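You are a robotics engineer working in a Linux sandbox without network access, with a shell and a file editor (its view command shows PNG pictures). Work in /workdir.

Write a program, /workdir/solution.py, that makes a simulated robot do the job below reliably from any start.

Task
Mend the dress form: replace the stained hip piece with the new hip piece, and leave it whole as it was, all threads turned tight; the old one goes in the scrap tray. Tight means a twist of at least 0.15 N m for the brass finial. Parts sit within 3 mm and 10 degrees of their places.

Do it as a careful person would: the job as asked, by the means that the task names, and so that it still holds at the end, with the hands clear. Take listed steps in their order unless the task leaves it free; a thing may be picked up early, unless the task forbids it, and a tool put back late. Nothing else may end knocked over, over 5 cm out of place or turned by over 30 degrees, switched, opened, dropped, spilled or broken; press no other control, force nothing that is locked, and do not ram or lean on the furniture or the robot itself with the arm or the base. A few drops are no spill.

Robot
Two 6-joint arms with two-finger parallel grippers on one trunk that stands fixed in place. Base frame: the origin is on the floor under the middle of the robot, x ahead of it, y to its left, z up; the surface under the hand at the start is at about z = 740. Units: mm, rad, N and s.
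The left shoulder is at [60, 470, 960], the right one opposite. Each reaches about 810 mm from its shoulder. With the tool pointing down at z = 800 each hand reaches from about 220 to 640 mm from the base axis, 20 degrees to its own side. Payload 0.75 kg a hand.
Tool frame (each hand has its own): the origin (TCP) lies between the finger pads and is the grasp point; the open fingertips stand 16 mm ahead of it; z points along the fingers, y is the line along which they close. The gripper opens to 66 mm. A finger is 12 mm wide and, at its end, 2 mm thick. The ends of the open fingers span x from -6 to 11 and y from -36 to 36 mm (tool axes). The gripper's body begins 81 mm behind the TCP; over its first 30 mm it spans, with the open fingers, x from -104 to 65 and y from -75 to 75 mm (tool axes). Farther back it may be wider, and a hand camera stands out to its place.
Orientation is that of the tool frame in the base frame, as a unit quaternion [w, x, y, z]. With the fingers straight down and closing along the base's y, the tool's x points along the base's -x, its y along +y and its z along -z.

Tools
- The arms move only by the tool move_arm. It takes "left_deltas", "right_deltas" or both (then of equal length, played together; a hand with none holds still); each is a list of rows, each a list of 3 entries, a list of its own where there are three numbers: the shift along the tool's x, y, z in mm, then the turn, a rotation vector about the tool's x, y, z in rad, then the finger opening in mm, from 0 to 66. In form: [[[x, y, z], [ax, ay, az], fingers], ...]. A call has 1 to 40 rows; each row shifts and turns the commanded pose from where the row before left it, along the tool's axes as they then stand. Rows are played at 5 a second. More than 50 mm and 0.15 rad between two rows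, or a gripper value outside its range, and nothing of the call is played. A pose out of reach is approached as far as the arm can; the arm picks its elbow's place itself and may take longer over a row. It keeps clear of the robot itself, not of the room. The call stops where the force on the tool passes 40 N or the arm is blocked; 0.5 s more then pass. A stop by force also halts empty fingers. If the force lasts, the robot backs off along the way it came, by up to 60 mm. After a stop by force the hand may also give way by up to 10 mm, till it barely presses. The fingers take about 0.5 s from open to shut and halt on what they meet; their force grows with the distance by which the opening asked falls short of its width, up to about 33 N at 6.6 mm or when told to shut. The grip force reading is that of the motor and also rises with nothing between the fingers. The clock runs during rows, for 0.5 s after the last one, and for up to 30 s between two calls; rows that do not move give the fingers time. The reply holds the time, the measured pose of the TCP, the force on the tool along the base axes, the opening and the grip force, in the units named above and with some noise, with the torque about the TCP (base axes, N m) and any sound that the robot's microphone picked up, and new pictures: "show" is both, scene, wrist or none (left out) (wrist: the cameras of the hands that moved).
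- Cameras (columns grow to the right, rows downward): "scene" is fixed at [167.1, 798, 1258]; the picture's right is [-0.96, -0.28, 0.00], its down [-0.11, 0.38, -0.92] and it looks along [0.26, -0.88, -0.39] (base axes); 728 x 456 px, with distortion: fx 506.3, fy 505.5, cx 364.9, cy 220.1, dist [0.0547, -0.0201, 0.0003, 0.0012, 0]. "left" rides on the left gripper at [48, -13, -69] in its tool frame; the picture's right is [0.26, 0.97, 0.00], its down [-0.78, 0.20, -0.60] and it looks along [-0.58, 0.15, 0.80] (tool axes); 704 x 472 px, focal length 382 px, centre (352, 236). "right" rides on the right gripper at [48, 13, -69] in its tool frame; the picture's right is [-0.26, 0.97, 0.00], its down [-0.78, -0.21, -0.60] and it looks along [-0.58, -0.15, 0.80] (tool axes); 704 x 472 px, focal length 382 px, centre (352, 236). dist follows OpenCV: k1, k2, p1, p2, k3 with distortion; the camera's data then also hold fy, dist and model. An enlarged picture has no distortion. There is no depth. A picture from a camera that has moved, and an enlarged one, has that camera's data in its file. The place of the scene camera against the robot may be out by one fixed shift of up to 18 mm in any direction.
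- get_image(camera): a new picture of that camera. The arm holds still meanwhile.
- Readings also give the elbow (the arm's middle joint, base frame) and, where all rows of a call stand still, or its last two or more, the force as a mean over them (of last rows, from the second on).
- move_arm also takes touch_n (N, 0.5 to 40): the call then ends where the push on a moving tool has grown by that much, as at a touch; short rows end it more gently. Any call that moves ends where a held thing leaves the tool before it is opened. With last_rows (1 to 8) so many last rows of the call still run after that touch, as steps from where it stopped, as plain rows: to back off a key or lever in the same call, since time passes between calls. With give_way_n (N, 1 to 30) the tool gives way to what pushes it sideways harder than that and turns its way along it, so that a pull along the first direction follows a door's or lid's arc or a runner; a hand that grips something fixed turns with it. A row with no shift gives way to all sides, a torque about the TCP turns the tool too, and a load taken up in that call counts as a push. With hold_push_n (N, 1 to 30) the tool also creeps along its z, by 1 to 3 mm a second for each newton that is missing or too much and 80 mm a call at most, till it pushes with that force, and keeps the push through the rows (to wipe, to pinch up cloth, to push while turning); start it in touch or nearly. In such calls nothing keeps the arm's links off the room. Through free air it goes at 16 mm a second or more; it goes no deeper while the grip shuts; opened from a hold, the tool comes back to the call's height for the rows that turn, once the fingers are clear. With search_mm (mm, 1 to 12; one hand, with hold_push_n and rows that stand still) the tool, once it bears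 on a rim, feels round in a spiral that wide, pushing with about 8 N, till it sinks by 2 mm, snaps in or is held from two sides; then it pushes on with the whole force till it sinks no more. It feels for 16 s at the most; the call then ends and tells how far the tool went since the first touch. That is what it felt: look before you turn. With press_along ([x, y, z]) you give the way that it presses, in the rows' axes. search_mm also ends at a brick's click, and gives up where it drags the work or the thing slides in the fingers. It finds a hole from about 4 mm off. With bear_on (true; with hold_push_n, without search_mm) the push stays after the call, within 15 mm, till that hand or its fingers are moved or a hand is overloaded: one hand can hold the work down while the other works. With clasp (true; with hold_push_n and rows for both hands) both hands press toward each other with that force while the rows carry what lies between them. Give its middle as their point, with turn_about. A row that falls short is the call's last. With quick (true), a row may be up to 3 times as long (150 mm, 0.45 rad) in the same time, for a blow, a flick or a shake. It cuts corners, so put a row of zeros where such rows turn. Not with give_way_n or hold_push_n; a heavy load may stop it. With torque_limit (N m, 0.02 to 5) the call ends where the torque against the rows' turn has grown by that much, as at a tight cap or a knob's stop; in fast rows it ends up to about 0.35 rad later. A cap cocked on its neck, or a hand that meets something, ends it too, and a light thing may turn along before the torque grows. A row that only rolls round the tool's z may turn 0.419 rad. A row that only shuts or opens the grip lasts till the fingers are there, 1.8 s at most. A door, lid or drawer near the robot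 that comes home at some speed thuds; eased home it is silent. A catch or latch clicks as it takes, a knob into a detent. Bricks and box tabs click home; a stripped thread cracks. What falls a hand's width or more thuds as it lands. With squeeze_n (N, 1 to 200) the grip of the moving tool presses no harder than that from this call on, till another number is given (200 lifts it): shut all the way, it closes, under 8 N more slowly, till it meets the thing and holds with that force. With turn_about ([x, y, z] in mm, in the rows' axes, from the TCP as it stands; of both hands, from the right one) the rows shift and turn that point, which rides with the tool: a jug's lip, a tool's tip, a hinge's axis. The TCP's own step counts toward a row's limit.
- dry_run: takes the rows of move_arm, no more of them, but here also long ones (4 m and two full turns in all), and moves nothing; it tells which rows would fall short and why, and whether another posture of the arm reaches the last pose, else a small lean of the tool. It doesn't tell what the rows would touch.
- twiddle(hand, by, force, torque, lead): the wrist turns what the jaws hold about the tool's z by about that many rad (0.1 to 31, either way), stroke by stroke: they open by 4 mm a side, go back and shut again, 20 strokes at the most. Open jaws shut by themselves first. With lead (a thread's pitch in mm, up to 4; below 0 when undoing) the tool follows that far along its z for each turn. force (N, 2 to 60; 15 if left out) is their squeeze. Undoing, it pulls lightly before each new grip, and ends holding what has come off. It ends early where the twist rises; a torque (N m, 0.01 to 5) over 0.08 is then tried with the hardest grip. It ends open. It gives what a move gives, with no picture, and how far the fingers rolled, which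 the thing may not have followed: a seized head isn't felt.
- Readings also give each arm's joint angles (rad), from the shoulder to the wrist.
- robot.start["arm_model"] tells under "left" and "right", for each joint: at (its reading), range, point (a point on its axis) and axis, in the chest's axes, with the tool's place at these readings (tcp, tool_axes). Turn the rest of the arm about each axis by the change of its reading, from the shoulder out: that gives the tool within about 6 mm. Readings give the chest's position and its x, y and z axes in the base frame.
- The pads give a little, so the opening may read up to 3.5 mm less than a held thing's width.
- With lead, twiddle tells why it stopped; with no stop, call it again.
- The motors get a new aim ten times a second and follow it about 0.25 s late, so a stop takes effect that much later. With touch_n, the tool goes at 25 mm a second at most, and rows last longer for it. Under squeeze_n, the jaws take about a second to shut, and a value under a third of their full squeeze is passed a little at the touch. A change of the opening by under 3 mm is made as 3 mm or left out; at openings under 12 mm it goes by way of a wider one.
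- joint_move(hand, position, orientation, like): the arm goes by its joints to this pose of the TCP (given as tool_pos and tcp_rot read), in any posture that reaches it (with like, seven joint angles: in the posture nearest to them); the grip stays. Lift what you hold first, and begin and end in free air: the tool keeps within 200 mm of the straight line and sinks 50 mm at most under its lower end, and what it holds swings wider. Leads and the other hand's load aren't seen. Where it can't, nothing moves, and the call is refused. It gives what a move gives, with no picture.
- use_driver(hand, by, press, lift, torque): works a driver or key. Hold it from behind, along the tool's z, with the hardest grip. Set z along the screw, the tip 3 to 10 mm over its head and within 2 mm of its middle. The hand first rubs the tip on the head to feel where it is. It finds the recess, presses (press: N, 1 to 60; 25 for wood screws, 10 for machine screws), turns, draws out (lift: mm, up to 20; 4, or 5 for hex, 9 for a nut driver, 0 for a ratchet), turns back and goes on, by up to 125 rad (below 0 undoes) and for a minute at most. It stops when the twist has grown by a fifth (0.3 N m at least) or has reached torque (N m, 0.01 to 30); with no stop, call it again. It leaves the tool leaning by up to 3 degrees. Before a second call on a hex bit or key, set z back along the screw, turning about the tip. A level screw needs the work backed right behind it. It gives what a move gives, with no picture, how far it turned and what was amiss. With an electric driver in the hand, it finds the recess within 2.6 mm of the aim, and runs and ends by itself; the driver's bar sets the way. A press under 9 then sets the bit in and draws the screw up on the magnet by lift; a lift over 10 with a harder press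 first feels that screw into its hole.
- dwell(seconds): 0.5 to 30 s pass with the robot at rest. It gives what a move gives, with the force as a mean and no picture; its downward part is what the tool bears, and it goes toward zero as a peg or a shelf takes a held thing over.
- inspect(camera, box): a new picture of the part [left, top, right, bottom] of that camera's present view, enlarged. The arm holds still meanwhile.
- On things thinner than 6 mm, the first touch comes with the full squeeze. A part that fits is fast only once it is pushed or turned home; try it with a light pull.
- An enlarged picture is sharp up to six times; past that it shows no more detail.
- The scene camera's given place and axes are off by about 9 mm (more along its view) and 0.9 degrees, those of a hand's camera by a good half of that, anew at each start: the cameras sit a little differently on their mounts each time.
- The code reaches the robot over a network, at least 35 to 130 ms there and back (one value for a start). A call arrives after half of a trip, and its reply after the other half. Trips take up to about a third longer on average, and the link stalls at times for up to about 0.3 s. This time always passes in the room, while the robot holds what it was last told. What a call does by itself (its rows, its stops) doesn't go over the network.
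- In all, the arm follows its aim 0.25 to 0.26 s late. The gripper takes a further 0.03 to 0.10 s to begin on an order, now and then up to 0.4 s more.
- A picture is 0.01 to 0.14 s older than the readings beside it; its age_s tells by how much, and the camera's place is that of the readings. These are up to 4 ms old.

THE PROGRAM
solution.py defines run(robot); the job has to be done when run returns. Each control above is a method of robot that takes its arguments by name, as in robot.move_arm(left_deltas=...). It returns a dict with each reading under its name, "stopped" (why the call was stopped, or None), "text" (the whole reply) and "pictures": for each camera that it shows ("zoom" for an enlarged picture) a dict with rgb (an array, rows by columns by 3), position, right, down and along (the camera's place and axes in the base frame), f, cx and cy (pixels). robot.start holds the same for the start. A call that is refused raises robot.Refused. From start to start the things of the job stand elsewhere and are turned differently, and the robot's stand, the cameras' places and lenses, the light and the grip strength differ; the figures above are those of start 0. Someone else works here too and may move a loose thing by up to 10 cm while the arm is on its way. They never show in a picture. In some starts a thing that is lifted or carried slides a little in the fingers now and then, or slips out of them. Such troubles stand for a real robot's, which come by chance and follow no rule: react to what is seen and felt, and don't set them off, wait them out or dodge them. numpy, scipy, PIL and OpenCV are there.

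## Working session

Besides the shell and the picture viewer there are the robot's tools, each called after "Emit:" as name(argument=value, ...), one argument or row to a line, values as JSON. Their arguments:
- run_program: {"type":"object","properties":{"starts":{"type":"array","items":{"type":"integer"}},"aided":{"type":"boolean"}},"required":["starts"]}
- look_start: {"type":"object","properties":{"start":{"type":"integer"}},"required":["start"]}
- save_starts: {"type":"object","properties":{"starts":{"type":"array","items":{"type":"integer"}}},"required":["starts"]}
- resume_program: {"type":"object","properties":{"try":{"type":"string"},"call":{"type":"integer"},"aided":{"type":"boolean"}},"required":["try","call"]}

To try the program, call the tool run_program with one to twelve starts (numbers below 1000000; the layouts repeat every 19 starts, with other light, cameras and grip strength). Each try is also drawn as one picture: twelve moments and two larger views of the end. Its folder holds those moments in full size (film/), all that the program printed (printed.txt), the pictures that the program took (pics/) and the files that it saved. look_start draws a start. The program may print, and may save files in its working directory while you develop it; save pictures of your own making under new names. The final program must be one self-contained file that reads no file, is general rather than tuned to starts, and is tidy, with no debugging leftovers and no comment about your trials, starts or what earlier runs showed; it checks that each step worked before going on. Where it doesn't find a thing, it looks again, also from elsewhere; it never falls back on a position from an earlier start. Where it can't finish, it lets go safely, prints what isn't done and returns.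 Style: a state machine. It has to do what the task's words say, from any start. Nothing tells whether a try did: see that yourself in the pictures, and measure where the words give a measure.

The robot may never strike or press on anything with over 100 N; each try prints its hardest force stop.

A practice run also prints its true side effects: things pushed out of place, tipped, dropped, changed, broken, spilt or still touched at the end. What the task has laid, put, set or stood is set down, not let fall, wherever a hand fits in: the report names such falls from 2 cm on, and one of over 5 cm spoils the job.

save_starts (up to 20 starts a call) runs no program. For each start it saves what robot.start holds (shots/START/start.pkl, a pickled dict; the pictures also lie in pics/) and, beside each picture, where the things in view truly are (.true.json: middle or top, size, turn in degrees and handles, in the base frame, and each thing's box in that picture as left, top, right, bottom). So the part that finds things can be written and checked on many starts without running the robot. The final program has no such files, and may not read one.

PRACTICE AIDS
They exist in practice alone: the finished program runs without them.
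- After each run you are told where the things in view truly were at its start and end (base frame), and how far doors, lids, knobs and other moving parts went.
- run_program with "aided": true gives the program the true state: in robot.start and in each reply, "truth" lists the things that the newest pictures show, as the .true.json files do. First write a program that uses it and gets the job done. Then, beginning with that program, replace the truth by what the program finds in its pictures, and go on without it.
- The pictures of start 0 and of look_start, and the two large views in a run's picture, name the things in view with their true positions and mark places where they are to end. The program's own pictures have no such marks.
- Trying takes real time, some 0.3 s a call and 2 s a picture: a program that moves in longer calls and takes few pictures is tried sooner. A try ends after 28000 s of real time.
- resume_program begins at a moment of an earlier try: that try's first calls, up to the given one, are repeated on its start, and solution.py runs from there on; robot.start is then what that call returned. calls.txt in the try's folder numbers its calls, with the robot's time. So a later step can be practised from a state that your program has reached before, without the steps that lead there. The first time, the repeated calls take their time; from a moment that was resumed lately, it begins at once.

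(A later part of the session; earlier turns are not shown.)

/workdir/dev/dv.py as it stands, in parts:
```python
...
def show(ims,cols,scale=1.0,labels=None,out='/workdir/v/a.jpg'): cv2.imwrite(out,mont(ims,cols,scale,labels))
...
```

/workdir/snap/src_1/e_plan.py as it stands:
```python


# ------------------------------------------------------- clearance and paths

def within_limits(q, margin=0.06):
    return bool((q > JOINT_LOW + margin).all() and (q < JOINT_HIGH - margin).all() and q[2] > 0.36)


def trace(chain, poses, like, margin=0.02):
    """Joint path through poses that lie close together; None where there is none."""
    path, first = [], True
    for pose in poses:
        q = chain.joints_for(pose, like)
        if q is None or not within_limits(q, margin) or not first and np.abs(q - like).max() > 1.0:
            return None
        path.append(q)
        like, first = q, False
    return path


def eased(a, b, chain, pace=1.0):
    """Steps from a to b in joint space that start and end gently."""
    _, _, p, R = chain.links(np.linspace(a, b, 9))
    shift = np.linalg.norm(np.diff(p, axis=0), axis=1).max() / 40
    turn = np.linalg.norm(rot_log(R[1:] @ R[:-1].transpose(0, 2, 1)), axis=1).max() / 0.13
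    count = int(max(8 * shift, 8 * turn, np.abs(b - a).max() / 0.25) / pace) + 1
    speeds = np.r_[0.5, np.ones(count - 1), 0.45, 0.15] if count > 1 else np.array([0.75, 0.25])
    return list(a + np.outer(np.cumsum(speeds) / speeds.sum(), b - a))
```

```bash
cd /workdir; cat src/c_calib.py src/d_fit.py
```

```text
# ------------------------------------------------- pictures and calibration

class View:
    """One picture of the first arm's camera, with the joint readings that belong to it."""

    def __init__(self, picture, arms):
        self.arms = [(arm.chain, arm.q, round(arm.opening)) for arm in arms]
        self.chain, self.q, _ = self.arms[0]
        self.rgb = np.ascontiguousarray(picture["rgb"], np.uint8)
        self.f = float(picture["f"])
        self.centre = np.array([picture["cx"], picture["cy"]], float) - 0.5
        self.size = np.array(self.rgb.shape[1::-1])
        self._tones = {}
        self.update()

    def update(self):
        self.camera = self.chain.camera_pose(self.q)
        self.hands = [Body("hand", hand_shape(opening, chain is not self.chain), chain.true_pose(q))
                      for chain, q, opening in self.arms]

    def nudged(self, nudge):
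        view = copy.copy(self)
        view.camera = self.camera.nudged(nudge)
        return view

    def tones(self, blur):
        """Log brightness and two colour differences, blurred by so many pixels."""
        level = int(np.log2(max(blur, 1.0)) * 2)
        if level not in self._tones:
            r, g, b = np.log(self.rgb.astype(np.float32) + 16).transpose(2, 0, 1)
            tones = np.dstack([0.3 * r + 0.5 * g + 0.2 * b, 1.5 * (r - g), 0.75 * (r + g) - 1.5 * b])
            self._tones[level] = cv2.GaussianBlur(tones, (0, 0), 0.5 * 2 ** (level / 2))
        return self._tones[level]

    def sample(self, uv, blur):
        flat = uv.reshape(-1, uv.shape[-2], 2).astype(np.float32)
        values = cv2.remap(self.tones(blur), flat, None, cv2.INTER_LINEAR, borderMode=cv2.BORDER_REPLICATE)
        return values.reshape(*uv.shape[:-1], 3)

    def project(self, points):
        x = (np.asarray(points, float) - self.camera.p) @ self.camera.R
        return self.f * x[..., :2] / np.maximum(x[..., 2:], 1.0) + self.centre

    def depth(self, points):
        return (np.asarray(points, float) - self.camera.p) @ self.camera.R[:, 2]

    def rays(self, uv):
        x = (np.asarray(uv, float) - self.centre) / self.f
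        return unit(np.concatenate([x, np.ones_like(x[..., :1])], -1) @ self.camera.R.T)

    def on_level(self, uv, z):
        """Where the rays of these pixels meet the level z."""
        d = self.rays(uv)
        return self.camera.p + d * (z - self.camera.p[2]) / np.minimum(d[..., 2:], -1e-3)

    def shows(self, uv, margin=0):
        return ((uv >= margin) & (uv <= self.size - 1 - margin)).all(-1)


class Calibration:
    """Bundle adjustment that finds the faults of both arms from the still surroundings."""

    PIXEL_NOISE = 0.35
    POSE_NOISE = np.array([0.15] * 3 + [0.0003] * 3)

    def __init__(self, chains):
        self.chains, self.views, self.features = list(chains), [], []
        self.sift = cv2.SIFT_create(1800, contrastThreshold=0.015, enable_precise_upscale=True)
        self.candidates = {}
        self.points = np.zeros((0, 3))
        self.covariance = None

    def add(self, view):
        grey = cv2.cvtColor(view.rgb, cv2.COLOR_RGB2GRAY)
        keys, descriptors = self.sift.detectAndCompute(grey, None)
        if len(keys) < 30:
            return
        descriptors = np.sqrt(descriptors / np.maximum(descriptors.sum(1, keepdims=True), 1e-6))
        pixels = np.array([k.pt for k in keys])
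        for i, (earlier_pixels, earlier) in enumerate(self.features):
            alike = earlier @ descriptors.T
            best = alike.argmax(1)
            gaps = np.sqrt(np.maximum(2 - 2 * np.partition(alike, -2, axis=1)[:, -2:], 1e-9))
            ratio = gaps[:, 1] / gaps[:, 0]
            moved = np.linalg.norm(pixels[best] - earlier_pixels, axis=1) > 3
            own = np.flatnonzero((ratio < 0.85) & moved & (alike.argmax(0)[best] == np.arange(len(best))))
            self.candidates[i, len(self.views)] = own, best[own], ratio[own]
        self.views.append(view)
        self.features.append((pixels, descriptors))

    def solve(self):
        """Returns the number of picture points that each arm's faults rest on."""
        if self.covariance is None:
            self._adjust(*self._tracks(rough=True), widest=30.0, steps=22)
        return self._adjust(*self._tracks(rough=False), widest=2.0, steps=9)

    def doubt(self, chain, q):
        """Standard deviation of the tool's place at q, in mm."""
        n, k = len(FAULT_SPREAD), self.chains.index(chain)
        slope = self._slopes(chain.true_pose, chain, q)[:3]
        return np.sqrt(np.trace(slope @ self.covariance[k * n:k * n + n, k * n:k * n + n] @ slope.T))

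    @staticmethod
    def _slopes(pose_of, chain, q):
        here = pose_of(q)
        return np.transpose([here.to(pose_of(q, chain.faults + step)) * 1e3
                             for step in np.diag(FAULT_SPREAD) * 1e-3])

    def _pair(self, i, j, rough):
        """The matches of two views that agree with their geometry."""
        a, b, ratio = self.candidates[i, j]
        first, second = self.views[i], self.views[j]
        uv_a, uv_b = self.features[i][0][a], self.features[j][0][b]
        ray_a, ray_b = first.rays(uv_a), second.rays(uv_b)
        base = unit(second.camera.p - first.camera.p)
        miss = np.abs((unit(np.cross(base, ray_a)) * ray_b).sum(1))
        if not rough:
            keep = (miss < 2.0 / first.f) & (ray_a @ base > ray_b @ base - 0.01)
            return (a[keep], b[keep]) if keep.sum() >= 8 else ((), ())
        keep = (miss < 0.2) & (ratio < 0.75)
        if keep.sum() < 15:
            return (), ()
        lens = np.array([[first.f, 0, first.centre[0]], [0, first.f, first.centre[1]], [0, 0, 1]])
        _, fits = cv2.findEssentialMat(uv_a[keep], uv_b[keep], lens, cv2.USAC_ACCURATE, 0.999, 1.0)
        if fits is None or np.count_nonzero(fits) < 15:
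            return (), ()
        return a[keep][fits.ravel() > 0], b[keep][fits.ravel() > 0]

    def _tracks(self, rough):
        """Sightings of points seen more than once: view number, point number, pixel."""
        counts = [len(uv) for uv, _ in self.features]
        first = np.r_[0, np.cumsum(counts)]
        links = np.array([(first[i] + a, first[j] + b) for i, j in self.candidates
                          for a, b in zip(*self._pair(i, j, rough))], int).reshape(-1, 2)
        graph = sparse.coo_matrix((np.ones(len(links)), links.T), shape=(first[-1],) * 2)
        label = sparse.csgraph.connected_components(graph, directed=False)[1]
        view = np.repeat(np.arange(len(counts)), counts)
        length = np.bincount(label)
        distinct = np.bincount(np.unique(label * len(counts) + view) // len(counts))
        keep = ((length > 1) & (length == distinct))[label]
        pixels = np.concatenate([uv for uv, _ in self.features])
        return view[keep], np.unique(label[keep], return_inverse=True)[1], pixels[keep]

    def _triangulate(self, view, point, uv):
        rays = np.zeros((len(uv), 3))
        for i, v in enumerate(self.views):
            rays[view == i] = v.rays(uv[view == i])
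        eyes = np.array([v.camera.p for v in self.views])[view]
        across = 1.0005 * np.eye(3) - rays[:, :, None] * rays[:, None, :]
        A, b = np.zeros((point.max() + 1, 3, 3)), np.zeros((point.max() + 1, 3, 1))
        np.add.at(A, point, across)
        np.add.at(b, point, across @ (eyes + 600 * rays)[..., None])
        return np.linalg.solve(A, b)[..., 0]

    def _adjust(self, view, point, uv, widest, steps):
        if len(view) < 50:
            return [0] * len(self.chains)
        views, n = self.views, len(FAULT_SPREAD)
        shared = n * len(self.chains)
        X = self._triangulate(view, point, uv)
        state = np.r_[np.concatenate([c.faults / FAULT_SPREAD for c in self.chains]), np.zeros(6 * len(views))]
        f, centre = views[0].f, views[0].centre

        def spread_out(blocks, index, count):
            width = blocks.shape[2]
            return sparse.bsr_matrix((blocks, index, np.arange(len(index) + 1)),
                                     shape=(2 * len(index), width * count)).tocsr()

        for step in range(steps):
            lever = np.c_[np.zeros((6 * len(views), shared)), np.diag(np.tile(self.POSE_NOISE, len(views)))]
            for i, v in enumerate(views):
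                k = n * self.chains.index(v.chain)
                lever[6 * i:6 * i + 6, k:k + n] = self._slopes(v.chain.camera_pose, v.chain, v.q)
            cameras = [v.camera.nudged(d * self.POSE_NOISE) for v, d in zip(views, state[shared:].reshape(-1, 6))]
            R = np.array([c.R for c in cameras])[view]
            sight = X[point] - np.array([c.p for c in cameras])[view]
            x = np.einsum("nji,nj->ni", R, sight)
            z = np.maximum(x[:, 2:], 40.0)
            error = f * x[:, :2] / z + centre - uv
            miss = np.linalg.norm(error, axis=1)
            weight = (x[:, 2] > 40) / np.hypot(1, miss / max(0.6, widest * 0.75 ** step)) / self.PIXEL_NOISE
            lens = np.concatenate([np.tile(np.eye(2), (len(x), 1, 1)), -(x[:, :2] / z)[..., None]], 2)
            by_point = (f * weight[:, None] / z)[..., None] * lens @ R.transpose(0, 2, 1)
            by_camera = np.concatenate([-by_point, by_point @ cross_matrices(sight)], 2)
            Jc, Jx = spread_out(by_camera, view, len(views)), spread_out(by_point, point, len(X))
            Hx = np.tile(1e-5 * np.eye(3), (len(X), 1, 1))
            np.add.at(Hx, point, by_point.transpose(0, 2, 1) @ by_point)
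            Hx_inv = sparse.bsr_matrix((np.linalg.inv(Hx), np.arange(len(X)), np.arange(len(X) + 1))).tocsr()
            e, W = (error * weight[:, None]).ravel(), Jc.T @ Jx
            H = lever.T @ (Jc.T @ Jc - W @ Hx_inv @ W.T).toarray() @ lever + np.eye(len(state))
            change = -np.linalg.solve(H, lever.T @ (Jc.T @ e - W @ (Hx_inv @ (Jx.T @ e))) + state)
            X -= (Hx_inv @ (Jx.T @ e + W.T @ (lever @ change))).reshape(-1, 3)
            state += change
            for k, chain in enumerate(self.chains):
                chain.faults = state[k * n:k * n + n] * FAULT_SPREAD
            for v in views:
                v.update()
        good = miss < 1.0
        self.covariance = np.linalg.inv(H)[:shared, :shared]
        self.points = X[np.bincount(point[good], minlength=len(X)) >= 3]
        owner = np.array([self.chains.index(v.chain) for v in views])[view]
        return [int(np.count_nonzero(good & (owner == k))) for k in range(len(self.chains))]


# ------------------------------------------------- fitting shapes to pictures

class Sighting:
    """The marks of one body in one view, with the edges found beside them."""

    CHOICES = 3

    def __init__(self, body, view, others, reach):
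        self.view = view
        marks = body.shape.contour(body.pose.inv()(view.camera.p))
        self.total = len(marks)
        places = body.pose(marks[:, :3])
        seen = view.shows(view.project(places), 2) & (view.depth(places) > 25)
        for other in others:
            seen[seen] = ~other.hides(places[seen], view.camera.p, 0.35)
        for hand in view.hands:
            seen[seen] = ~hand.hides(places[seen], view.camera.p, -0.6)
        self.marks, places = marks[seen], places[seen]
        self.uv = view.project(places)
        way = view.project(places + 0.1 * self.marks[:, 3:6] @ body.pose.R.T) - self.uv
        self.normals = unit(way) @ [[0, 1], [-1, 0]]
        self.scale = view.f / np.median(view.depth(places)) if seen.any() else 1.0
        self.offsets, self.strengths = np.zeros((2, len(places), self.CHOICES))
        if seen.any():
            self._find_edges(max(reach * self.scale, 3.0))

    def _find_edges(self, reach):
        step = max(0.5, reach / 20, 0.05 * self.scale)
        blur = max(0.8, 1.5 * step) / step
        half_line = max(1.8, 0.9 * self.scale) / step
        pad = int(3 * blur + half_line) + 1
        across = np.arange(-int(reach / step) - pad, int(reach / step) + pad + 1) * step
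        along = np.linspace(-1, 1, 5) * max(1.5, 0.5 * self.scale)
        tangents = self.normals @ [[0, -1], [1, 0]]
        at = (self.uv[:, None, None] + along[:, None, None] * tangents[:, None, None]
              + across[:, None] * self.normals[:, None, None])
        patches = self.view.sample(at, step)
        profile = ndimage.gaussian_filter1d(patches.mean(1), blur, axis=1, mode="nearest")
        slope = np.linalg.norm(np.gradient(profile, axis=1), axis=2) * 2.5 * blur
        askew = np.linalg.norm(ndimage.gaussian_filter1d(patches[:, -1] - patches[:, 0], blur, axis=1), axis=2)
        light = profile[..., 0]
        sides = [ndimage.shift(light, (0, d), order=1, mode="nearest") for d in (-half_line, half_line)]
        dark = (sides[0] + sides[1]) / 2 - light - 0.3 * np.abs(sides[0] - sides[1])
        response = np.where(self.marks[:, 6:] > 0, 1.5 * dark, slope)
        before, here, after = (response[:, pad + d:len(across) - pad + d] for d in (-1, 0, 1))
        contrast = np.maximum(here - 0.5 * askew[:, pad:-pad], 0) * ((here > before) & (here >= after))
        best = np.argsort(-contrast, axis=1)[:, :self.CHOICES]
        before, here, after, contrast = (np.take_along_axis(a, best, 1) for a in (before, here, after, contrast))
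        fraction = np.clip(0.5 * (after - before) / np.maximum(2 * here - before - after, 1e-6), -0.5, 0.5)
        self.offsets = across[pad + best] + fraction * step
        self.strengths = contrast ** 2 / (contrast ** 2 + EDGE_CONTRAST ** 2)

    def pull(self, pose, camera, spread):
        """For each mark: how far off its edge lies (px), how sure that is, and the slopes by a nudge."""
        places = pose(self.marks[:, :3])
        x = camera.inv()(places)
        uv = self.view.f * x[:, :2] / x[:, 2:] + self.view.centre
        gaps = self.offsets - ((uv - self.uv) * self.normals).sum(1)[:, None]
        sigma = np.hypot(0.6, spread * self.scale)
        votes = self.strengths * np.exp(-0.5 * (gaps / sigma) ** 2)
        total = votes.sum(1)
        by_x = np.c_[self.normals, -(self.normals * x[:, :2]).sum(1) / x[:, 2]] * self.view.f / x[:, 2:]
        gap = (votes * gaps).sum(1) / np.maximum(total, 1e-9)
        return gap, total / (total + 0.25) / (2 * sigma) ** 2, places, by_x @ camera.R.T, votes.max(1)


EDGE_CONTRAST = 0.07


class Fit:
    """Moves bodies, and each view a little, until the bodies' marks lie on edges in the pictures.

    Each body comes with the spread (mm, rad; base axes) of its pose as it is given.
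    """

    VIEW_SPREAD = np.array([0.7] * 3 + [0.001] * 3)

    def __init__(self, spreads, views, others=(), reach=6.0, view_spread=1.0):
        self.bodies, self.views, self.others = list(spreads), list(views), list(others)
        self.pairs = list(itertools.product(range(len(self.bodies)), range(len(self.views))))
        self.spread = np.concatenate([*spreads.values(), *[self.VIEW_SPREAD * view_spread] * len(views)])
        self.state = np.zeros((len(self.bodies) + len(self.views), 6))
        self.cameras = [v.camera for v in views]
        while True:
            self._descend(reach)
            if reach < 1.0:
                break
            reach *= 0.42

    def pose(self, body):
        nudge = self.state[self.bodies.index(body)]
        turned = rot_exp(nudge[3:]) @ body.pose.R
        return Pose(body.middle + nudge[:3] - turned @ body.shape.middle, turned)

    def score(self, body):
        """The share of the body's visible marks that lie on an edge."""
        return self._support[self.bodies.index(body)].sum() / max(self._count[self.bodies.index(body)].sum(), 30)

    def doubt(self, body):
        """Standard deviations of the body's place and turn."""
        return self._doubt[self.bodies.index(body)]

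    def _descend(self, reach):
        count = len(self.bodies)
        placed = [b.at(self.pose(b)) for b in self.bodies]
        views = [v.nudged(d) for v, d in zip(self.views, self.state[count:])]
        self.sightings = [Sighting(placed[i], views[k], placed[:i] + placed[i + 1:] + self.others, reach)
                          for i, k in self.pairs]
        self._support, self._count = np.zeros((2, count, len(views)))
        for spread in np.geomspace(reach / 2, reach / 5, 6):
            H, g = np.diag(self.spread ** -2.0), -self.state.ravel() / self.spread ** 2
            poses = [self.pose(b) for b in self.bodies]
            cameras = [v.camera.nudged(d) for v, d in zip(self.views, self.state[count:])]
            for (i, k), sighting in zip(self.pairs, self.sightings):
                gap, weight, places, slope, votes = sighting.pull(poses[i], cameras[k], max(spread, 0.15))
                J = np.c_[slope, np.cross(places - poses[i](self.bodies[i].shape.middle), slope),
                          -slope, -np.cross(places - cameras[k].p, slope)]
                index = np.r_[6 * i:6 * i + 6, 6 * (count + k):6 * (count + k) + 6]
                H[np.ix_(index, index)] += (J.T * weight) @ J
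                g[index] += J.T @ (weight * gap)
                self._support[i, k], self._count[i, k] = votes.sum(), len(votes)
            self.state += 1.3 * np.linalg.solve(H, g).reshape(-1, 6)
        self._doubt = np.sqrt(np.diag(np.linalg.inv(H))).reshape(-1, 6)


def spread(shift, rise, tilt, yaw):
    """How well a pose is known: mm sideways, mm in height, degrees of tilt and of yaw."""
    return np.r_[shift, shift, rise, np.radians([tilt, tilt, yaw])] + 1e-6
```

```bash
cd /workdir; cat src/e_plan.py src/f_arm.py src/g_scene.py; cat solution.py
```

```text
# ------------------------------------------------------- clearance and paths

BENCH = box((-400, 175), (-900, 900), (0, 835))
LINK_RADIUS, PEDESTAL_RADIUS = 42.0, 85.0
JOINT_LEVERS = np.array([450.0, 450.0, 400.0, 130.0, 220.0, 110.0])


def padded(points, pad):
    return np.c_[points, np.full(len(points), pad)]


def pedestal_and_upper_arm(chain, q):
    return np.r_[padded(np.linspace(chain.shoulder - 110 * UP, chain.shoulder - 30 * UP, 3), PEDESTAL_RADIUS),
                 padded(np.linspace(chain.shoulder, chain.links(q)[0], 10), LINK_RADIUS)]


def arm_points(chain, q, opening):
    """An arm as an obstacle."""
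    elbow, wrist, _, _ = chain.links(q + chain.faults[:6])
    return np.r_[pedestal_and_upper_arm(chain, q + chain.faults[:6]), padded(np.linspace(elbow, wrist, 12), LINK_RADIUS),
                 padded(chain.true_pose(q)(thinned(hand_shape(round(opening), True).skin, 18.0)), 10.0)]


class Space:
    """What an arm has to keep clear of: the table, the robot's bench and points that are padded to balls."""

    FAR = 60.0
    HOUSING_MARGIN = 4.0

    def __init__(self, chain, floor, balls):
        self.chain, self.floor = chain, floor
        self.points, self.pads = balls[:, :3], balls[:, 3]

    def clearance(self, q, opening, load=None):
        """The least gap round the arm, and round a load whose pose is given in tool axes."""
        tool, hand = self.chain.true_pose(q), hand_shape(round(opening), True)
        elbow, wrist, _, _ = self.chain.links(q + self.chain.faults[:6])
        own = pedestal_and_upper_arm(self.chain, q)
        points = tool.inv()(np.r_[self.points, own[:, :3]])
        near = np.linalg.norm(points - hand.middle, axis=1) < hand.radius + 2 * self.FAR
        points, pads = points[near], np.r_[self.pads, own[:, 3]][near]
        gaps = [self.FAR, BENCH.distance(np.linspace(elbow, wrist, 6)).min() - LINK_RADIUS,
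                (from_segment(self.points, elbow, wrist) - self.pads).min(initial=np.inf) - LINK_RADIUS]
        for k, solid in enumerate(hand.solids):
            gap = min(self._above_ground(tool(solid.corners)), (solid.distance(points) - pads).min(initial=np.inf))
            gaps.append(gap - self.HOUSING_MARGIN * (k > 1))
        if load:
            near = np.linalg.norm(points - load.middle, axis=1) < load.shape.radius + 2 * self.FAR
            gaps += [self._above_ground((tool @ load.pose)(load.shape.corners)),
                     (load.distance(points[near]) - pads[near]).min(initial=np.inf)]
        return min(gaps)

    def _above_ground(self, corners):
        return min(corners[:, 2].min() - self.floor, BENCH.distance(corners).min())

    def blocks(self, eye, target):
        return (from_segment(self.points, eye, target) < self.pads + 4).any()

    def route(self, start, goal, opening, load=None, margin=25.0):
        """Joint waypoints that lead freely from start to goal; None where none are found."""
        ends = [(end, self.clearance(end, opening, load) - 2.0) for end in (start, goal)]

        def free(q):
            needed = min(margin, *(gap + 0.12 * travel(q, end) for end, gap in ends))
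            return self.clearance(q, opening, load) >= needed

        @functools.lru_cache(maxsize=None)
        def joined(i, j):
            steps = np.linspace(nodes[i], nodes[j], int(travel(nodes[i], nodes[j]) / 25) + 3)[1:-1]
            return all(free(q) for k in (2, 0, 3, 1) for q in steps[k::4])

        nodes = [start, goal]
        for more in self._detours(start, goal):
            nodes += [q for q in more if q is not None and within_limits(q) and free(q)]
            costs = np.array([[travel(a, b) + 60 for b in nodes] for a in nodes])
            for _ in range(60):
                before = sparse.csgraph.dijkstra(costs, indices=1, return_predecessors=True)[1]
                if before[0] < 0:
                    break
                way = [0]
                while way[-1] != 1:
                    way.append(before[way[-1]])
                blocked = next((leg for leg in zip(way, way[1:]) if not joined(*sorted(leg))), None)
                if blocked is None:
                    return [nodes[i] for i in way[1:]]
                costs[blocked] = costs[blocked[::-1]] = 0
        return None

    def _detours(self, start, goal):
        """Batches of waypoints, from the obvious to the random."""
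        yield []
        chain, dice = self.chain, np.random.default_rng(0)
        ends = [(chain.true_pose(q), q) for q in (start, goal)]
        yield [chain.joints_for(pose.backed(back).raised(rise), q) for pose, q in ends
               for back, rise in ((0, 50), (50, 0), (0, 130), (70, 110), (0, 240), (90, 260))]
        for _ in range(3):
            yield [start + dice.random() * (goal - start) + dice.normal([0, -0.3, -0.1, 0, 0, 0], 0.35)
                   for _ in range(20)]


def travel(a, b):
    """About how far the hand goes between two sets of joint angles, in mm."""
    return np.linalg.norm((b - a) * JOINT_LEVERS)


def between(a, b, step):
    """Poses on the straight line after a up to b, about so many mm apart."""
    way = a.to(b)
    count = int(max(np.linalg.norm(way[:3]), 150 * np.linalg.norm(way[3:])) / step) + 1
    return [a.nudged(way * k / count) for k in range(1, count + 1)]


def trace(chain, poses, like, margin=0.02):
    """Joint path through poses that lie close together; None where there is none."""
    path = []
    for pose in poses:
        q = chain.joints_for(pose, like)
        if q is None or not within_limits(q, margin) or np.abs(q - like).max() > 0.8:
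            return None
        path.append(q)
        like = q
    return path


def eased(a, b, chain, pace=1.0):
    """Steps from a to b in joint space that start and end gently."""
    _, _, p, R = chain.links(np.linspace(a, b, 9))
    shift = np.linalg.norm(np.diff(p, axis=0), axis=1).max() / 40
    turn = np.linalg.norm(rot_log(R[1:] @ R[:-1].transpose(0, 2, 1)), axis=1).max() / 0.13
    count = int(max(8 * shift, 8 * turn, np.abs(b - a).max() / 0.25) / pace) + 1
    speeds = np.r_[0.5, np.ones(count - 1), 0.45, 0.15] if count > 1 else np.array([0.75, 0.25])
    return list(a + np.outer(np.cumsum(speeds) / speeds.sum(), b - a))


# ------------------------------------------------------------------- arms

class Trouble(Exception):
    """A step did not work out."""


OPEN = 66.0
STILL = ([0.0, 0.0, 0.0], [0.0, 0.0, 0.0])
JOINT_SETS = np.array(list(itertools.product((False, True), repeat=6)))


class Arm:
    """Moves one arm by its joints, making up for sag and friction.

    The robot keeps a commanded pose that can't be read; `command` is the reckoning of it.
    """

    JITTER = 0.002

    def __init__(self, rig, hand):
        self.rig, self.hand = rig, hand
        self.chain = Chain(hand, rig.robot.start)
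        self.jaws = OPEN
        self.load = None
        self.friction = np.ones(6)
        self.doubt = np.tile(np.diag([0.0, 0.3 ** 2]), (6, 1, 1))
        self.read(rig.robot.start)
        self.forget_command()

    @property
    def tool(self):
        return self.chain.true_pose(self.q)

    def read(self, reply):
        chain, hand = self.chain, self.hand
        coarse = np.delete(reply[hand + "_joint angles"], 2) * chain.signs
        picture = reply["pictures"].get(hand)
        if picture:
            R = nearest_rotation(np.transpose([picture[k] for k in ("right", "down", "along")])) @ chain.mount.R.T
        else:
            R = Rotation.from_quat(np.roll(reply[hand + "_tcp_rot"], -1)).as_matrix()
        noise = np.array([0.1] * 3 + [0.0003 if picture else 0.0007] * 3)
        J = chain.jacobian(coarse) / noise[:, None]
        miss = chain.read_pose(coarse).to(Pose(reply[hand + "_tool_pos"], R)) / noise
        self.q = coarse + np.linalg.solve(J.T @ J + np.eye(6) / 0.0007 ** 2, J.T @ miss)
        self.opening = reply[hand + "_opening"]
        self.torque = np.array(reply[hand + "_wrist_torque"])

    def forget_command(self):
        self.command = self.q - self.chain.sag(self.q)
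        self.doubt[:, 0, :] = self.doubt[:, :, 0] = 0.0
        self.doubt[:, 0, 0] = 0.006 ** 2

    def learn(self, wanted, sense, distance):
        """Corrects command and friction by where the joints came to rest after a move through free air."""
        self.doubt[:, 0, 0] += (0.0004 + 5e-6 * distance) ** 2
        self.doubt[:, 1, 1] += 0.03 ** 2
        slope = np.c_[np.ones(6), -sense * self.chain.stiction(wanted)]
        gain = np.einsum("jab,jb->ja", self.doubt, slope)
        gain *= (np.abs(sense) > 0.9)[:, None] / ((gain * slope).sum(1) + self.JITTER ** 2)[:, None]
        change = gain * np.clip(self.q - wanted, -0.012, 0.012)[:, None]
        self.doubt -= gain[:, :, None] * np.einsum("ja,jab->jb", slope, self.doubt)[:, None]
        self.command = self.command + change[:, 0]
        self.friction = np.clip(self.friction + change[:, 1], 0.3, 2.5)

    def aim_for(self, q, sense=0.0, push=np.zeros(3)):
        """The command that brings the joints to q, each in its sense, and lets the tool push with a force."""
        strain = 1e-3 * JOINT_GIVE * (push @ self.chain.jacobian(q)[:3])
        return q - self.chain.sag(q) + strain + sense * self.friction * self.chain.stiction(q)

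    def rows(self, aims):
        rows = []
        for goal in aims:
            count = int(np.abs(goal - self.command).max() / 0.4) + 1
            while True:
                poses = [self.chain.read_pose(q) for q in np.linspace(self.command, goal, count + 1)]
                steps = [(a.R.T @ (b.p - a.p), rot_log(a.R.T @ b.R)) for a, b in zip(poses, poses[1:])]
                if all(np.linalg.norm(shift) < 48 and np.linalg.norm(turn) < 0.145 for shift, turn in steps):
                    break
                count += 1
            rows += [[shift.round(4).tolist(), turn.round(6).tolist(), self.jaws] for shift, turn in steps]
            self.command = goal
        return rows

    def play(self, rows, show=False, **options):
        for first in range(0, len(rows), 40):
            reply = self.rig.robot.move_arm(show="wrist" if show and first + 40 >= len(rows) else "none",
                                            **{self.hand + "_deltas": rows[first:first + 40]}, **options)
            self.rig.note(reply)
            stopped = reply["stopped"] or next((key for key in reply if "out of reach" in key), None)
            if stopped:
                self.forget_command()
                raise Trouble(f"the {self.hand} arm stopped: {stopped}")

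    def follow(self, path, free=True, relax=True, show=False, push=np.zeros(3)):
        """Goes along a joint path; relaxed at its end, the joints don't creep on."""
        senses = np.clip(np.diff([self.q, *path], axis=0) * len(path) / 0.004, -1, 1)
        last_stretch = path[-1] - (self.q if len(path) < 4 else path[-4])
        distance = sum(travel(a, b) for a, b in zip([self.q, *path], path))
        aims = [self.aim_for(q, sense, push) for q, sense in zip(path, senses)]
        self.play(self.rows(aims + [aims[-1], self.aim_for(path[-1], 0.0, push)] * relax), show)
        if np.abs(self.q - path[-1]).max() > 0.25:
            self.forget_command()
        elif free:
            self.learn(path[-1], senses[-1] * (np.abs(last_stretch) > 0.003), distance)

    def line(self, goal, step):
        """Joint path along a straight line of the tool."""
        path = trace(self.chain, between(self.tool, goal, step), self.q)
        if path is None:
            raise Trouble(f"the {self.hand} arm can't follow its line")
        return path

    def glide(self, goal, step=6.0, **options):
        self.follow(self.line(goal, step), **options)

    def correction(self, goal, focus, weights):
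        """Joint angles nearer to a pose, with as few joints moved as is worth their jitter."""
        tool = self.tool
        J = self.chain.jacobian(self.q)
        J[:3] += np.cross(J[3:].T, tool.R @ focus).T
        J = J * weights[:, None]
        miss = np.r_[goal(focus) - tool(focus), tool.to(goal)[3:]] * weights
        steps = np.linalg.solve((J.T @ J) * JOINT_SETS[:, :, None] * JOINT_SETS[:, None] + 25 * np.eye(6),
                                ((miss @ J) * JOINT_SETS)[..., None])[..., 0]
        jitter = JOINT_SETS @ (J ** 2).sum(0) * self.JITTER ** 2
        return self.q + steps[np.argmin(((steps @ J.T - miss) ** 2).sum(1) + jitter)], np.linalg.norm(miss)

    def settle(self, goal, within=0.8, focus=np.zeros(3), weights=np.array([1, 1, 1, 22, 22, 22.0]), tries=5):
        """Creeps onto a pose in free air, judged at a point of the tool; returns the miss that is left."""
        for _ in range(tries):
            q, miss = self.correction(goal, focus, weights)
            if miss < within or np.array_equal(q, self.q):
                return miss
            self.nudge(q)
        return self.correction(goal, focus, weights)[1]

    def nudge(self, q, free=True, steps=1):
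        start, sense = self.q, np.sign(q - self.q)
        aims = [self.aim_for(on_way, sense) for on_way in np.linspace(start, q, steps + 1)[1:]]
        self.play(self.rows(aims + [aims[-1], self.aim_for(q)]))
        if free:
            self.learn(q, sense, travel(start, q))

    def set_jaws(self, opening, **options):
        self.jaws = float(opening)
        self.play([[*STILL, self.jaws]], **options)

    def look(self):
        if self.hand not in self.rig.reply["pictures"]:
            self.play([[*STILL, self.jaws]], show=True)
        return View(self.rig.reply["pictures"][self.hand], [self, self.rig.other(self)])

    def close_up(self, points):
        """A picture that is enlarged round these points."""
        plain = self.rig.robot.start["pictures"][self.hand]
        size = np.array(plain["rgb"].shape[1::-1], float)
        x = self.chain.camera_pose(self.q).inv()(points)
        uv = np.clip(plain["f"] * x[:, :2] / np.maximum(x[:, 2:], 1.0) + size / 2, 0, size)
        half = size / 2 * np.clip((np.ptp(uv, axis=0) / size).max(), 1 / 6, 0.98)
        middle = np.clip((uv.min(0) + uv.max(0)) / 2, half, size - half)
        edges = [int(round(edge)) for edge in np.r_[middle - half, middle + half]]
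        picture = self.rig.robot.inspect(camera=self.hand, box=edges)["pictures"]["zoom"]
        return View(picture, [self, self.rig.other(self)])


class Rig:
    """Both arms and the link to the robot."""

    def __init__(self, robot):
        self.robot, self.reply = robot, robot.start
        self.arms = [Arm(self, hand) for hand in HANDS]

    def other(self, arm):
        return self.arms[1 - self.arms.index(arm)]

    def note(self, reply):
        self.reply = reply
        for arm in self.arms:
            arm.read(reply)


# ------------------------------------------------------------------ the scene

# Postures of the left arm, high over the table; the right arm mirrors them.
HOME = np.array([0.0, -0.51, 1.87, 0.0, 1.5, 0.3])
SURVEY = np.array([[0.0, -0.51, 1.87, 0.22, 1.64, 1.34], [0.28, 0.47, 0.82, -0.83, 1.69, -2.09],
                   [0.09, -0.19, 1.53, -0.74, 1.94, -0.53], [-1.0, -0.14, 1.66, 0.07, 1.47, -1.24],
                   [-1.14, 0.08, 1.43, 0.8, 1.92, 0.79], [-1.04, -0.14, 1.6, 0.37, 0.95, 2.47],
                   [-0.39, 0.11, 1.41, 0.08, 1.35, 2.46], [-0.29, -0.64, 2.0, 0.35, 1.37, 1.5]])
UNSEEN_TOP = TABLE_Z + 275


def mirrored(arm, q):
    return q * np.where([1, 0, 0, 1, 0, 1], arm.chain.side, 1.0)


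class Scene:
    """What is known of the things on the table, and the moves and looks that keep it known."""

    def __init__(self, rig):
        self.rig = rig
        self.calibration = Calibration(arm.chain for arm in rig.arms)
        self.floor, self.clutter = UNSEEN_TOP, np.zeros((0, 4))
        self.bodies = []

    def space(self, arm, without=()):
        other = self.rig.other(arm)
        balls = [self.clutter, arm_points(other.chain, other.q, other.opening)]
        balls += [padded(b.pose(b.shape.skin), 0.0) for b in self.bodies if b.pose and b not in without]
        return Space(arm.chain, self.floor, np.concatenate(balls))

    def go(self, arm, q, show=False):
        for _ in range(3):
            way = self.space(arm).route(arm.q, q, arm.opening, arm.load)
            if way is None:
                raise Trouble(f"the {arm.hand} arm finds no free way")
            legs = zip([arm.q, *way], way)
            arm.follow([step for a, b in legs for step in eased(a, b, arm.chain)], show=show)
            if travel(arm.q, q) < 20:
                return
        raise Trouble(f"the {arm.hand} arm doesn't get where it should")

    def go_home(self, arm):
        self.go(arm, mirrored(arm, HOME))

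    def survey(self):
        """Pictures of the whole table from both hands."""
        views = []
        for arm in self.rig.arms:
            self.go_home(self.rig.other(arm))
            for q in SURVEY:
                self.go(arm, mirrored(arm, q), show=True)
                views.append(arm.look())
        return views
import sys; sys.path.insert(0,'/workdir/dev')
from lib import *
import pickle,time
def run(robot):
    g=Rig(robot);sc=Scene(g);T={}
    log=[]
    note=g.note
    def n2(r):
        note(r)
        for t in r.get('truth',[]): T[t['name']]=t
    g.note=n2
    learn=Arm.learn
    def l2(s,w,sense,d):
        log.append((s.hand,s.q-w,sense,s.friction.copy()));learn(s,w,sense,d)
    Arm.learn=l2
    V=[a.look() for a in g.arms]
    try: V+=sc.survey()
    finally: pickle.dump(dict(views=V,truth=T,log=log),open('log.pkl','wb'))
    print(g.reply['time_s'],[a.friction for a in g.arms],np.std([l[1] for l in log],axis=0)*1e3)
```

```bash
cd /workdir; cat dev/lib.py dev/r.py dev/t_cal3.py dev/t_cal4.py dev/dv.py dev/t_ortho.py; cat mont.py
```

```text
import glob,os
import numpy as np
np.set_printoptions(precision=2,suppress=True,linewidth=180)
__name__="lib"
for _f in sorted(glob.glob('/workdir/src/*.py')):
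    exec(compile(open(_f).read(),_f,'exec'),globals())
import sys,os
os.environ['OMP_NUM_THREADS']=os.environ['OPENBLAS_NUM_THREADS']='1'
sys.path.insert(0,'/workdir/dev')
import importlib
from multiprocessing import Pool
m=importlib.import_module(sys.argv[1])
import lib; sys.modules['lib']=lib
S=[int(a) for a in sys.argv[2:]] or range(19)
def f(s):
    try: return m.one(s)
    except Exception:
        import traceback; return f'{s} '+traceback.format_exc()[-700:]
if __name__=='__main__':
    with Pool(2) as p:
        for r in p.imap(f,S): print(r,flush=True)
from dv import *
from multiprocessing import Pool
cv2.setNumThreads(1)
def one(s):
    D=pickle.load(open(glob.glob(f'/workdir/runs/02[123]_start{s}/log.pkl')[0],'rb'));V=D['views']
    ch=[V[0].chain,V[1].chain];t=time.time()
    C=Calibration(ch)
    for v in V: C.add(v)
    n=C.solve();t=time.time()-t
    D['points']=C.points
    pickle.dump(D,open(f'/workdir/dev/cal_{s}.pkl','wb'))
    d=[C.doubt(c,c.postures(Pose([450,60*c.side,970],aim(-45*c.side,70)))[0]) for c in ch]
    T=D['truth'];st=T['dress form stand']
    F=Body('form',stacked((stand_shape(),0),(hip_shape(),48),(bust_shape(),110),(ring_shape(),198),(finial_shape(),208)),Pose(st['centre'][:2]+[740],rot_z(np.radians(st['yaw']))))
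    f=Fit({F:spread(4,4,0.5,3)},V,reach=8)
    return f'{s} n{n} pts{len(C.points)} t{t:.0f} doubt{np.round(d,1)} form{F.pose.to(f.pose(F))*[1,1,1,57,57,57]} {f.score(F):.2f} z{np.abs(np.r_[ch[0].faults,ch[1].faults]/np.tile(FAULT_SPREAD,2)).max():.1f}'
from dv import *
cv2.setNumThreads(1)
def tb(T):
    def P(n,z=None): t=T[n];return Pose(t['centre'][:2]+[t['foot_top_z'][0]],rot_z(np.radians(t['yaw'])))
    return [Body('form',stacked((stand_shape(),0),(hip_shape(),48),(bust_shape(),110),(ring_shape(),198),(finial_shape(),208)),P('dress form stand')),
      Body('tray',tray_shape(),P('scrap tray')),Body('board',board_shape(),P('spare part board'))]
def one(s):
    D=pickle.load(open(f'/workdir/dev/cal_{s}.pkl','rb'));V=D['views'];B=tb(D['truth']);o=f'{s}'
    s0=pickle.load(open(f'/workdir/shots/{s}/start.pkl','rb'))
    o+=f" chest {s0['chest position']} {s0['chest axes'][0]} sh {V[0].chain.shoulder} {V[1].chain.shoulder} f {V[0].f} {V[1].f} {V[0].centre}"
    for k in (0,1):
        W=[v for v in V if v.chain is V[k].chain]
        f=Fit({b:spread(8,8,0.5,3) for b in B},W,reach=14,view_spread=0.3)
        o+='\n   '+' '.join(f"{b.name}{b.pose.to(f.pose(b))[:3].round(1)} {f.score(b):.2f}" for b in B)+f'\n      {(V[k].chain.faults/FAULT_SPREAD).round(1)}'
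    return o
"offline helpers"
import sys; sys.path.insert(0,'/workdir/dev');sys.path.insert(0,'/workdir')
from lib import *
import pickle,glob,time
from mont import mont
def ld(r,chains=None):
    D=pickle.load(open(glob.glob(f'/workdir/runs/{r}_*/log.pkl')[0],'rb'));V=D['views']
    for v in V:
        v._tones={}
        if isinstance(getattr(v,'other',None),Pose): v.other=None
        if chains: v.chain=chains['left' if v.chain.side>0 else 'right']
        v.update()
    return V
def draw(v,bodies,others=(),z=2,crop=True,cam=None,size=700):
    w=v if cam is None else cam
    S=[Sighting(b,w,[o for o in list(bodies)+list(others) if o is not b],1.0) for b in bodies]
    uv=np.concatenate([s.uv for s in S])
    lo,hi=np.zeros(2),v.size.astype(float)
    if crop and len(uv):
        c=(uv.min(0)+uv.max(0))/2;h=(uv.max(0)-uv.min(0)).max()/2*1.12+8;lo,hi=c-h,c+h
    z=size/(hi-lo).max()
    M=np.array([[-z,0,z*hi[0]],[0,-z,z*hi[1]]])
    im=cv2.warpAffine(v.rgb[...,::-1].copy(),M,tuple(np.int32((hi-lo)*z+0.01)),flags=cv2.INTER_CUBIC)
    im=(255*(im/255.)**0.8).astype(np.uint8)
    for b,s in zip(bodies,S):
        votes=s.pull(b.pose,w.camera,0.2)[4]
        for u,k in zip(s.uv,votes):
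            p=(M@np.r_[u,1]*16).astype(int);cv2.circle(im,tuple(p),24,(0,255,0) if k>0.4 else (0,0,255),-1,cv2.LINE_AA,4)
    return im
def show(ims,cols,scale=1.0,labels=None,out='/workdir/v/a.jpg'): cv2.imwrite(out,mont(ims,cols,scale,labels))
def tpose(v,name):
    t=[t for t in v.truth if name in t['name']][0];c=t['centre'];return Pose([c[0],c[1],t['foot_top_z'][0]],rot_z(np.radians(t['yaw'])))
import sys; sys.path.insert(0,'/workdir/dev');sys.path.insert(0,'/workdir')
from lib import *
import pickle
from mont import mont
def ortho(v,P,ax,ay,rx,ry,s,off=(0,0,0),grid=10,gamma=0.5):
    a,b=np.meshgrid(np.arange(rx[0],rx[1],1/s),np.arange(ry[1],ry[0],-1/s))
    X=P(a[...,None]*np.array(ax)+b[...,None]*np.array(ay)+off);u=v.project(X).astype(np.float32)
    im=cv2.remap(v.rgb[...,::-1].copy(),u[...,0],u[...,1],cv2.INTER_CUBIC);im=(255*(im/255.)**gamma).astype(np.uint8)
    o=im.copy()
    for g in np.arange(np.ceil(rx[0]/grid)*grid,rx[1],grid):
        x=int((g-rx[0])*s);cv2.line(o,(x,0),(x,9999),(0,255,255),1);
    for g in np.arange(np.ceil(ry[0]/grid)*grid,ry[1],grid):
        y=int((ry[1]-g)*s);cv2.line(o,(0,y),(9999,y),(0,255,255),1);
    im=cv2.addWeighted(im,0.75,o,0.25,0)
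    for g in np.arange(np.ceil(rx[0]/grid/2)*grid*2,rx[1],grid*2): cv2.putText(im,'%g'%g,(int((g-rx[0])*s),12),0,0.4,(0,255,255))
    for g in np.arange(np.ceil(ry[0]/grid/2)*grid*2,ry[1],grid*2): cv2.putText(im,'%g'%g,(0,int((ry[1]-g)*s)),0,0.4,(0,255,255))
    return im
if __name__=='__main__' or sys.argv[0].endswith('t_ortho.py'):
    V=pickle.load(open('runs/016_start0/log.pkl','rb'))['views']
    v=V[15];print(v.other.inv()(v.camera.p),V[18].other.inv()(V[18].camera.p),V[21].other.inv()(V[21].camera.p))
    s=np.sign(v.other.inv()(v.camera.p)[1])
    a=[ortho(V[15],v.other,(0,0,1),(1,0,0),(-120,30),(-55,55),5,(0,s*36,0)),ortho(V[18],V[18].other,(0,0,1),(0,1,0),(-120,30),(-55,55),5,(5,0,0)),
       ortho(V[14],v.other,(0,0,1),(1,0,0),(-260,40),(-120,100),2.5,(0,0,0),20),ortho(V[20],V[20].other,(0,0,1),(0,1,0),(-260,40),(-110,110),2.5,(0,0,0),20)]
    cv2.imwrite('v/a.jpg',np.vstack([np.hstack(a[:2]),np.hstack(a[2:])]))
import sys, cv2, numpy as np
def mont(ims, cols, scale=1.0, labels=None):
    ims=[cv2.resize(i,None,fx=scale,fy=scale,interpolation=cv2.INTER_AREA if scale<1 else cv2.INTER_CUBIC) for i in ims]
    h=max(i.shape[0] for i in ims); w=max(i.shape[1] for i in ims)
    rows=(len(ims)+cols-1)//cols
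    o=np.zeros((rows*h,cols*w,3),np.uint8)
    for k,i in enumerate(ims):
        o[k//cols*h:k//cols*h+i.shape[0],k%cols*w:k%cols*w+i.shape[1]]=i
        if labels: cv2.putText(o,str(labels[k]),(k%cols*w+4,k//cols*h+18),0,0.6,(0,255,255),2)
    return o
if __name__=='__main__':
    out,cols,scale=sys.argv[1],int(sys.argv[2]),float(sys.argv[3])
    fs=sys.argv[4:]
    cv2.imwrite(out,mont([cv2.imread(f) for f in fs],cols,scale,['/'.join([f.split('/')[-3] if f.count('/')>1 else '',f.split('/')[-1][:-4]]) for f in fs]))
```

View /workdir/start0/pics/000_scene.png

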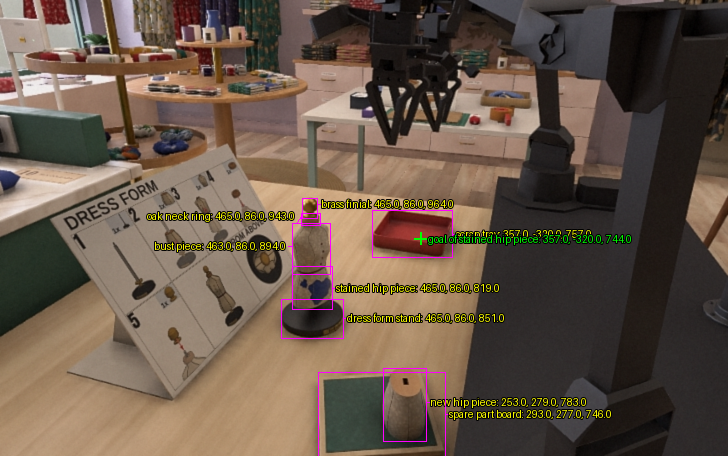

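```bash
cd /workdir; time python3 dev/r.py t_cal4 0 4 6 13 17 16
```

```text
0 chest [-0.0, -0.2, 960.2] [1.0, 0.0, 0.0] sh [ 60. 470. 960.] [  60. -470.  960.] f 382.0 382.0 [351.5 235.5]
   form[-2.3 -1.6  2.5] 0.59 tray[-5.6 -2.8  2.8] 0.43 board[-1.4  0.2 -0.6] 0.77
      [-0.6 -0.1 -0.1  1.6  0.3  0.2 -0.3 -0.7  1.7  0.   0.4  0.1 -0.  -0.1  0.8  0.1  1.7  0.4  0.2]
   form[-1.6 -0.8  1.5] 0.57 tray[-1.9 -0.3  1.7] 0.44 board[-1.3  0.7 -1.7] 0.65
      [ 0.2 -0.1 -0.  -0.4  0.5  1.1 -0.5 -0.2 -0.8  0.2 -0.8  0.3  0.   0.1 -0.8 -1.3 -1.7 -0.4 -0.2]
4 chest [0.1, 0.1, 960.1] [1.0, 0.0, 0.0] sh [ 60. 470. 960.] [  60. -470.  960.] f 382.0 382.0 [351.5 235.5]
   form[ 8.8 -1.4  2.7] 0.61 tray[ 5.5 -7.9  0.6] 0.43 board[11.1 -1.1  0.6] 0.79
      [-0.8 -0.1 -0.3  1.6 -1.2  0.8 -1.1  0.4 -0.1  0.9  0.5  0.2 -0.1  1.2 -0.2 -0.2  2.   0.6 -0.1]
   form[10.3  0.6 -0. ] 0.51 tray[ 4.2 -0.5  1.2] 0.42 board[ 5.3  1.7 -2.2] 0.49
      [-1.3  0.  -0.5  3.   0.6 -0.8  0.1 -0.6  0.4 -1.1  0.3 -0.2  0.1 -1.2  0.2  0.5 -2.  -2.  -0.4]
6 chest [-0.0, 0.0, 959.8] [1.0, 0.0, 0.0] sh [ 60. 470. 960.] [  60. -470.  960.] f 382.0 382.0 [351.5 235.5]
   form[10.8 -0.6  0.6] 0.58 tray[12.3 -1.7 -1.3] 0.51 board[ 9.8  0.1 -0.2] 0.69
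      [ 0.7  0.  -0.3 -1.9 -0.8 -1.5  1.4 -0.2 -1.5 -0.4  0.5 -0.4  0.   1.3  0.3 -0.5  0.1 -0.1 -1. ]
   form[11.3  1.  -0.1] 0.43 tray[12.5  2.6 -2.1] 0.39 board[10.6  1.1  0.4] 0.46
      [-0.  -0.1 -0.1  0.4 -1.8  0.3 -0.7 -0.3 -0.2 -0.7  0.7  0.1 -0.  -1.3 -0.3  0.1 -0.1 -0.3 -0.7]
13 chest [-0.1, -0.0, 960.0] [1.0, 0.0, 0.0] sh [ 60. 470. 960.] [  60. -470.  960.] f 382.0 382.0 [351.5 235.5]
   form[ 7.4 -4.8 -0.7] 0.57 tray[ 2.1 -4.6 -1. ] 0.46 board[10.1 -5.1 -2.7] 0.73
      [ 0.1  0.  -0.  -1.1 -1.8  0.2 -0.2 -0.9 -0.8  0.5 -0.1  0.1  0.   0.  -0.2  0.6  1.4  0.7 -0.8]
   form[ 7.  -4.1  0.2] 0.63 tray[ 2.1 -5.4 -1.4] 0.51 board[ 9.6 -4.8 -0.7] 0.69
      [-0.   0.1  0.1 -0.9 -0.4 -1.4 -0.6  0.6 -0.3  0.2  0.2 -0.4 -0.  -0.   0.2 -0.3 -1.4  0.   0.1]
17 chest [-0.1, -0.1, 960.2] [1.0, 0.0, 0.0] sh [ 60. 470. 960.] [  60. -470.  960.] f 382.0 382.0 [351.5 235.5]
   form[ 6.8 -9.6 -0.1] 0.59 tray[ 0.6 -3.8  1.1] 0.47 board[12.1 -8.7 -1.6] 0.65
      [-0.1  0.2 -0.2 -1.1 -1.7  0.6 -0.5 -0.2 -0.1 -0.7  0.1  0.2 -0.  -0.   0.8 -0.7 -0.9 -0.   0.5]
   form[ 7.5 -8.5 -0.8] 0.55 tray[ 1.7 -6.7  0.8] 0.45 board[ 6.2 -8.  -2.3] 0.42
      [-0.5 -0.1  0.1 -0.2  0.1  0.6 -1.5 -0.   1.   0.2 -0.3  0.1  0.   0.  -0.8 -0.6  0.9 -1.   0.5]
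16 chest [-0.0, -0.0, 960.1] [1.0, 0.0004, 0.0] sh [ 60. 470. 960.] [  60. -470.  960.] f 382.0 382.0 [351.5 235.5]
   form[-3.7 -3.6 -2. ] 0.46 tray[-10.   -4.7  -4.1] 0.40 board[-2.2 -3.3 -3.2] 0.59
      [-0.   0.1 -0.2 -0.5  0.6  0.9  0.6 -0.5 -0.6 -0.6 -1.   0.2 -0.  -0.   0.  -0.   0.   0.2 -0.2]
   form[ 3.9 -3.1  3. ] 0.55 tray[-0.3 -1.4  1.1] 0.44 board[ 5.3 -2.8  0.9] 0.69
      [ 0.  -0.2  0.1 -0.7  0.3  0.1  0.9  0.7 -1.3 -0.5 -0.5 -0.  -0.   0.   0.   0.  -0.  -1.   1.1]
real	0m7.276s
user	0m12.922s
sys	0m0.484s
```

```bash
cd /workdir; python3 - <<'E'
import sys; sys.path.insert(0,'dev')
from dv import *
D=pickle.load(open('dev/cal_4.pkl','rb'));V=D['views']
show([v.rgb[...,::-1] for v in V],5,0.5,list(range(len(V))))
for k,t in D['truth'].items(): print(t)
s0=pickle.load(open('shots/4/start.pkl','rb'));print(s0['arm_model']['left'])
E
```

```text
{'name': 'dress form stand', 'centre': [379.0, 38.0, 851.0], 'size': [112.0, 112.0, 221.0], 'yaw': -90.0, 'tilt': 0, 'foot_top_z': [740.0, 961.0]}
{'name': 'new hip piece', 'centre': [372.0, 314.0, 783.0], 'size': [81.0, 56.0, 62.0], 'yaw': -94.0, 'tilt': 0, 'foot_top_z': [752.0, 814.0]}
{'name': 'bust piece', 'centre': [377.0, 38.0, 894.0], 'size': [74.0, 47.0, 88.0], 'yaw': -90.0, 'tilt': 0, 'foot_top_z': [850.0, 938.0]}
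{'name': 'oak neck ring', 'centre': [379.0, 38.0, 943.0], 'size': [31.0, 31.0, 10.0], 'yaw': -90.0, 'tilt': 0, 'foot_top_z': [938.0, 948.0]}
{'name': 'brass finial', 'centre': [379.0, 38.0, 964.0], 'size': [25.0, 25.0, 32.0], 'yaw': -90.0, 'tilt': 0, 'foot_top_z': [948.0, 980.0]}
{'name': 'stained hip piece', 'centre': [379.0, 38.0, 819.0], 'size': [81.0, 56.0, 62.0], 'yaw': -90.0, 'tilt': 0, 'foot_top_z': [788.0, 850.0]}
{'name': 'form scrap', 'top': [418.0, -364.0, 744.0], 'size': [164.0, 164.0], 'yaw': -109.0}
{'name': 'scrap tray', 'centre': [418.0, -364.0, 757.0], 'size': [170.0, 170.0, 35.0], 'yaw': -109.0, 'tilt': 0, 'foot_top_z': [740.0, 775.0]}
{'name': 'spare part board', 'centre': [392.0, 321.0, 746.0], 'size': [150.0, 160.0, 12.0], 'yaw': -97.0, 'tilt': 0, 'foot_top_z': [740.0, 752.0]}
{'name': 'dress form leaflet', 'centre': [736.0, -61.0, 873.0], 'size': [420.0, 193.0, 265.0], 'yaw': -94.0, 'tilt': 0, 'foot_top_z': [740.0, 1005.0]}
{'at': [0.87127, 0.12793, 0.00017, 1.19887, 0.00105, 1.83521, 0.86795], 'range': [[-3.05433, 3.05433], [-1.81514, 1.22173], [0.0, 0.0], [0.03491, 3.10669], [-3.05433, 3.05433], [-1.8326, 2.19911], [-3.05433, 3.05433]], 'point': [[60.0, 470.0, -48.1], [60.0, 470.0, 0.0], [60.0, 470.0, 0.0], [122.7, 395.5, 289.9], [247.7, 247.0, 338.2], [310.1, 172.8, 362.4], [308.7, 174.3, 257.7]], 'axis': [[0.0, 0.0, -1.0], [0.7651, 0.6439, 0.0], [0.0, 0.0, 0.0], [0.7651, 0.6439, 0.0], [-0.6248, 0.7425, -0.2415], [0.7653, 0.6437, -0.0009], [0.0139, -0.0151, 0.9998]], 'slides': [False, False, False, False, False, False, False], 'tcp': [307.4, 175.8, 162.7], 'tool_axes': [[-0.9999, 0.0027, 0.0132], [0.0029, 0.9999, 0.0151], [-0.0132, 0.0151, -0.9998]]}
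```

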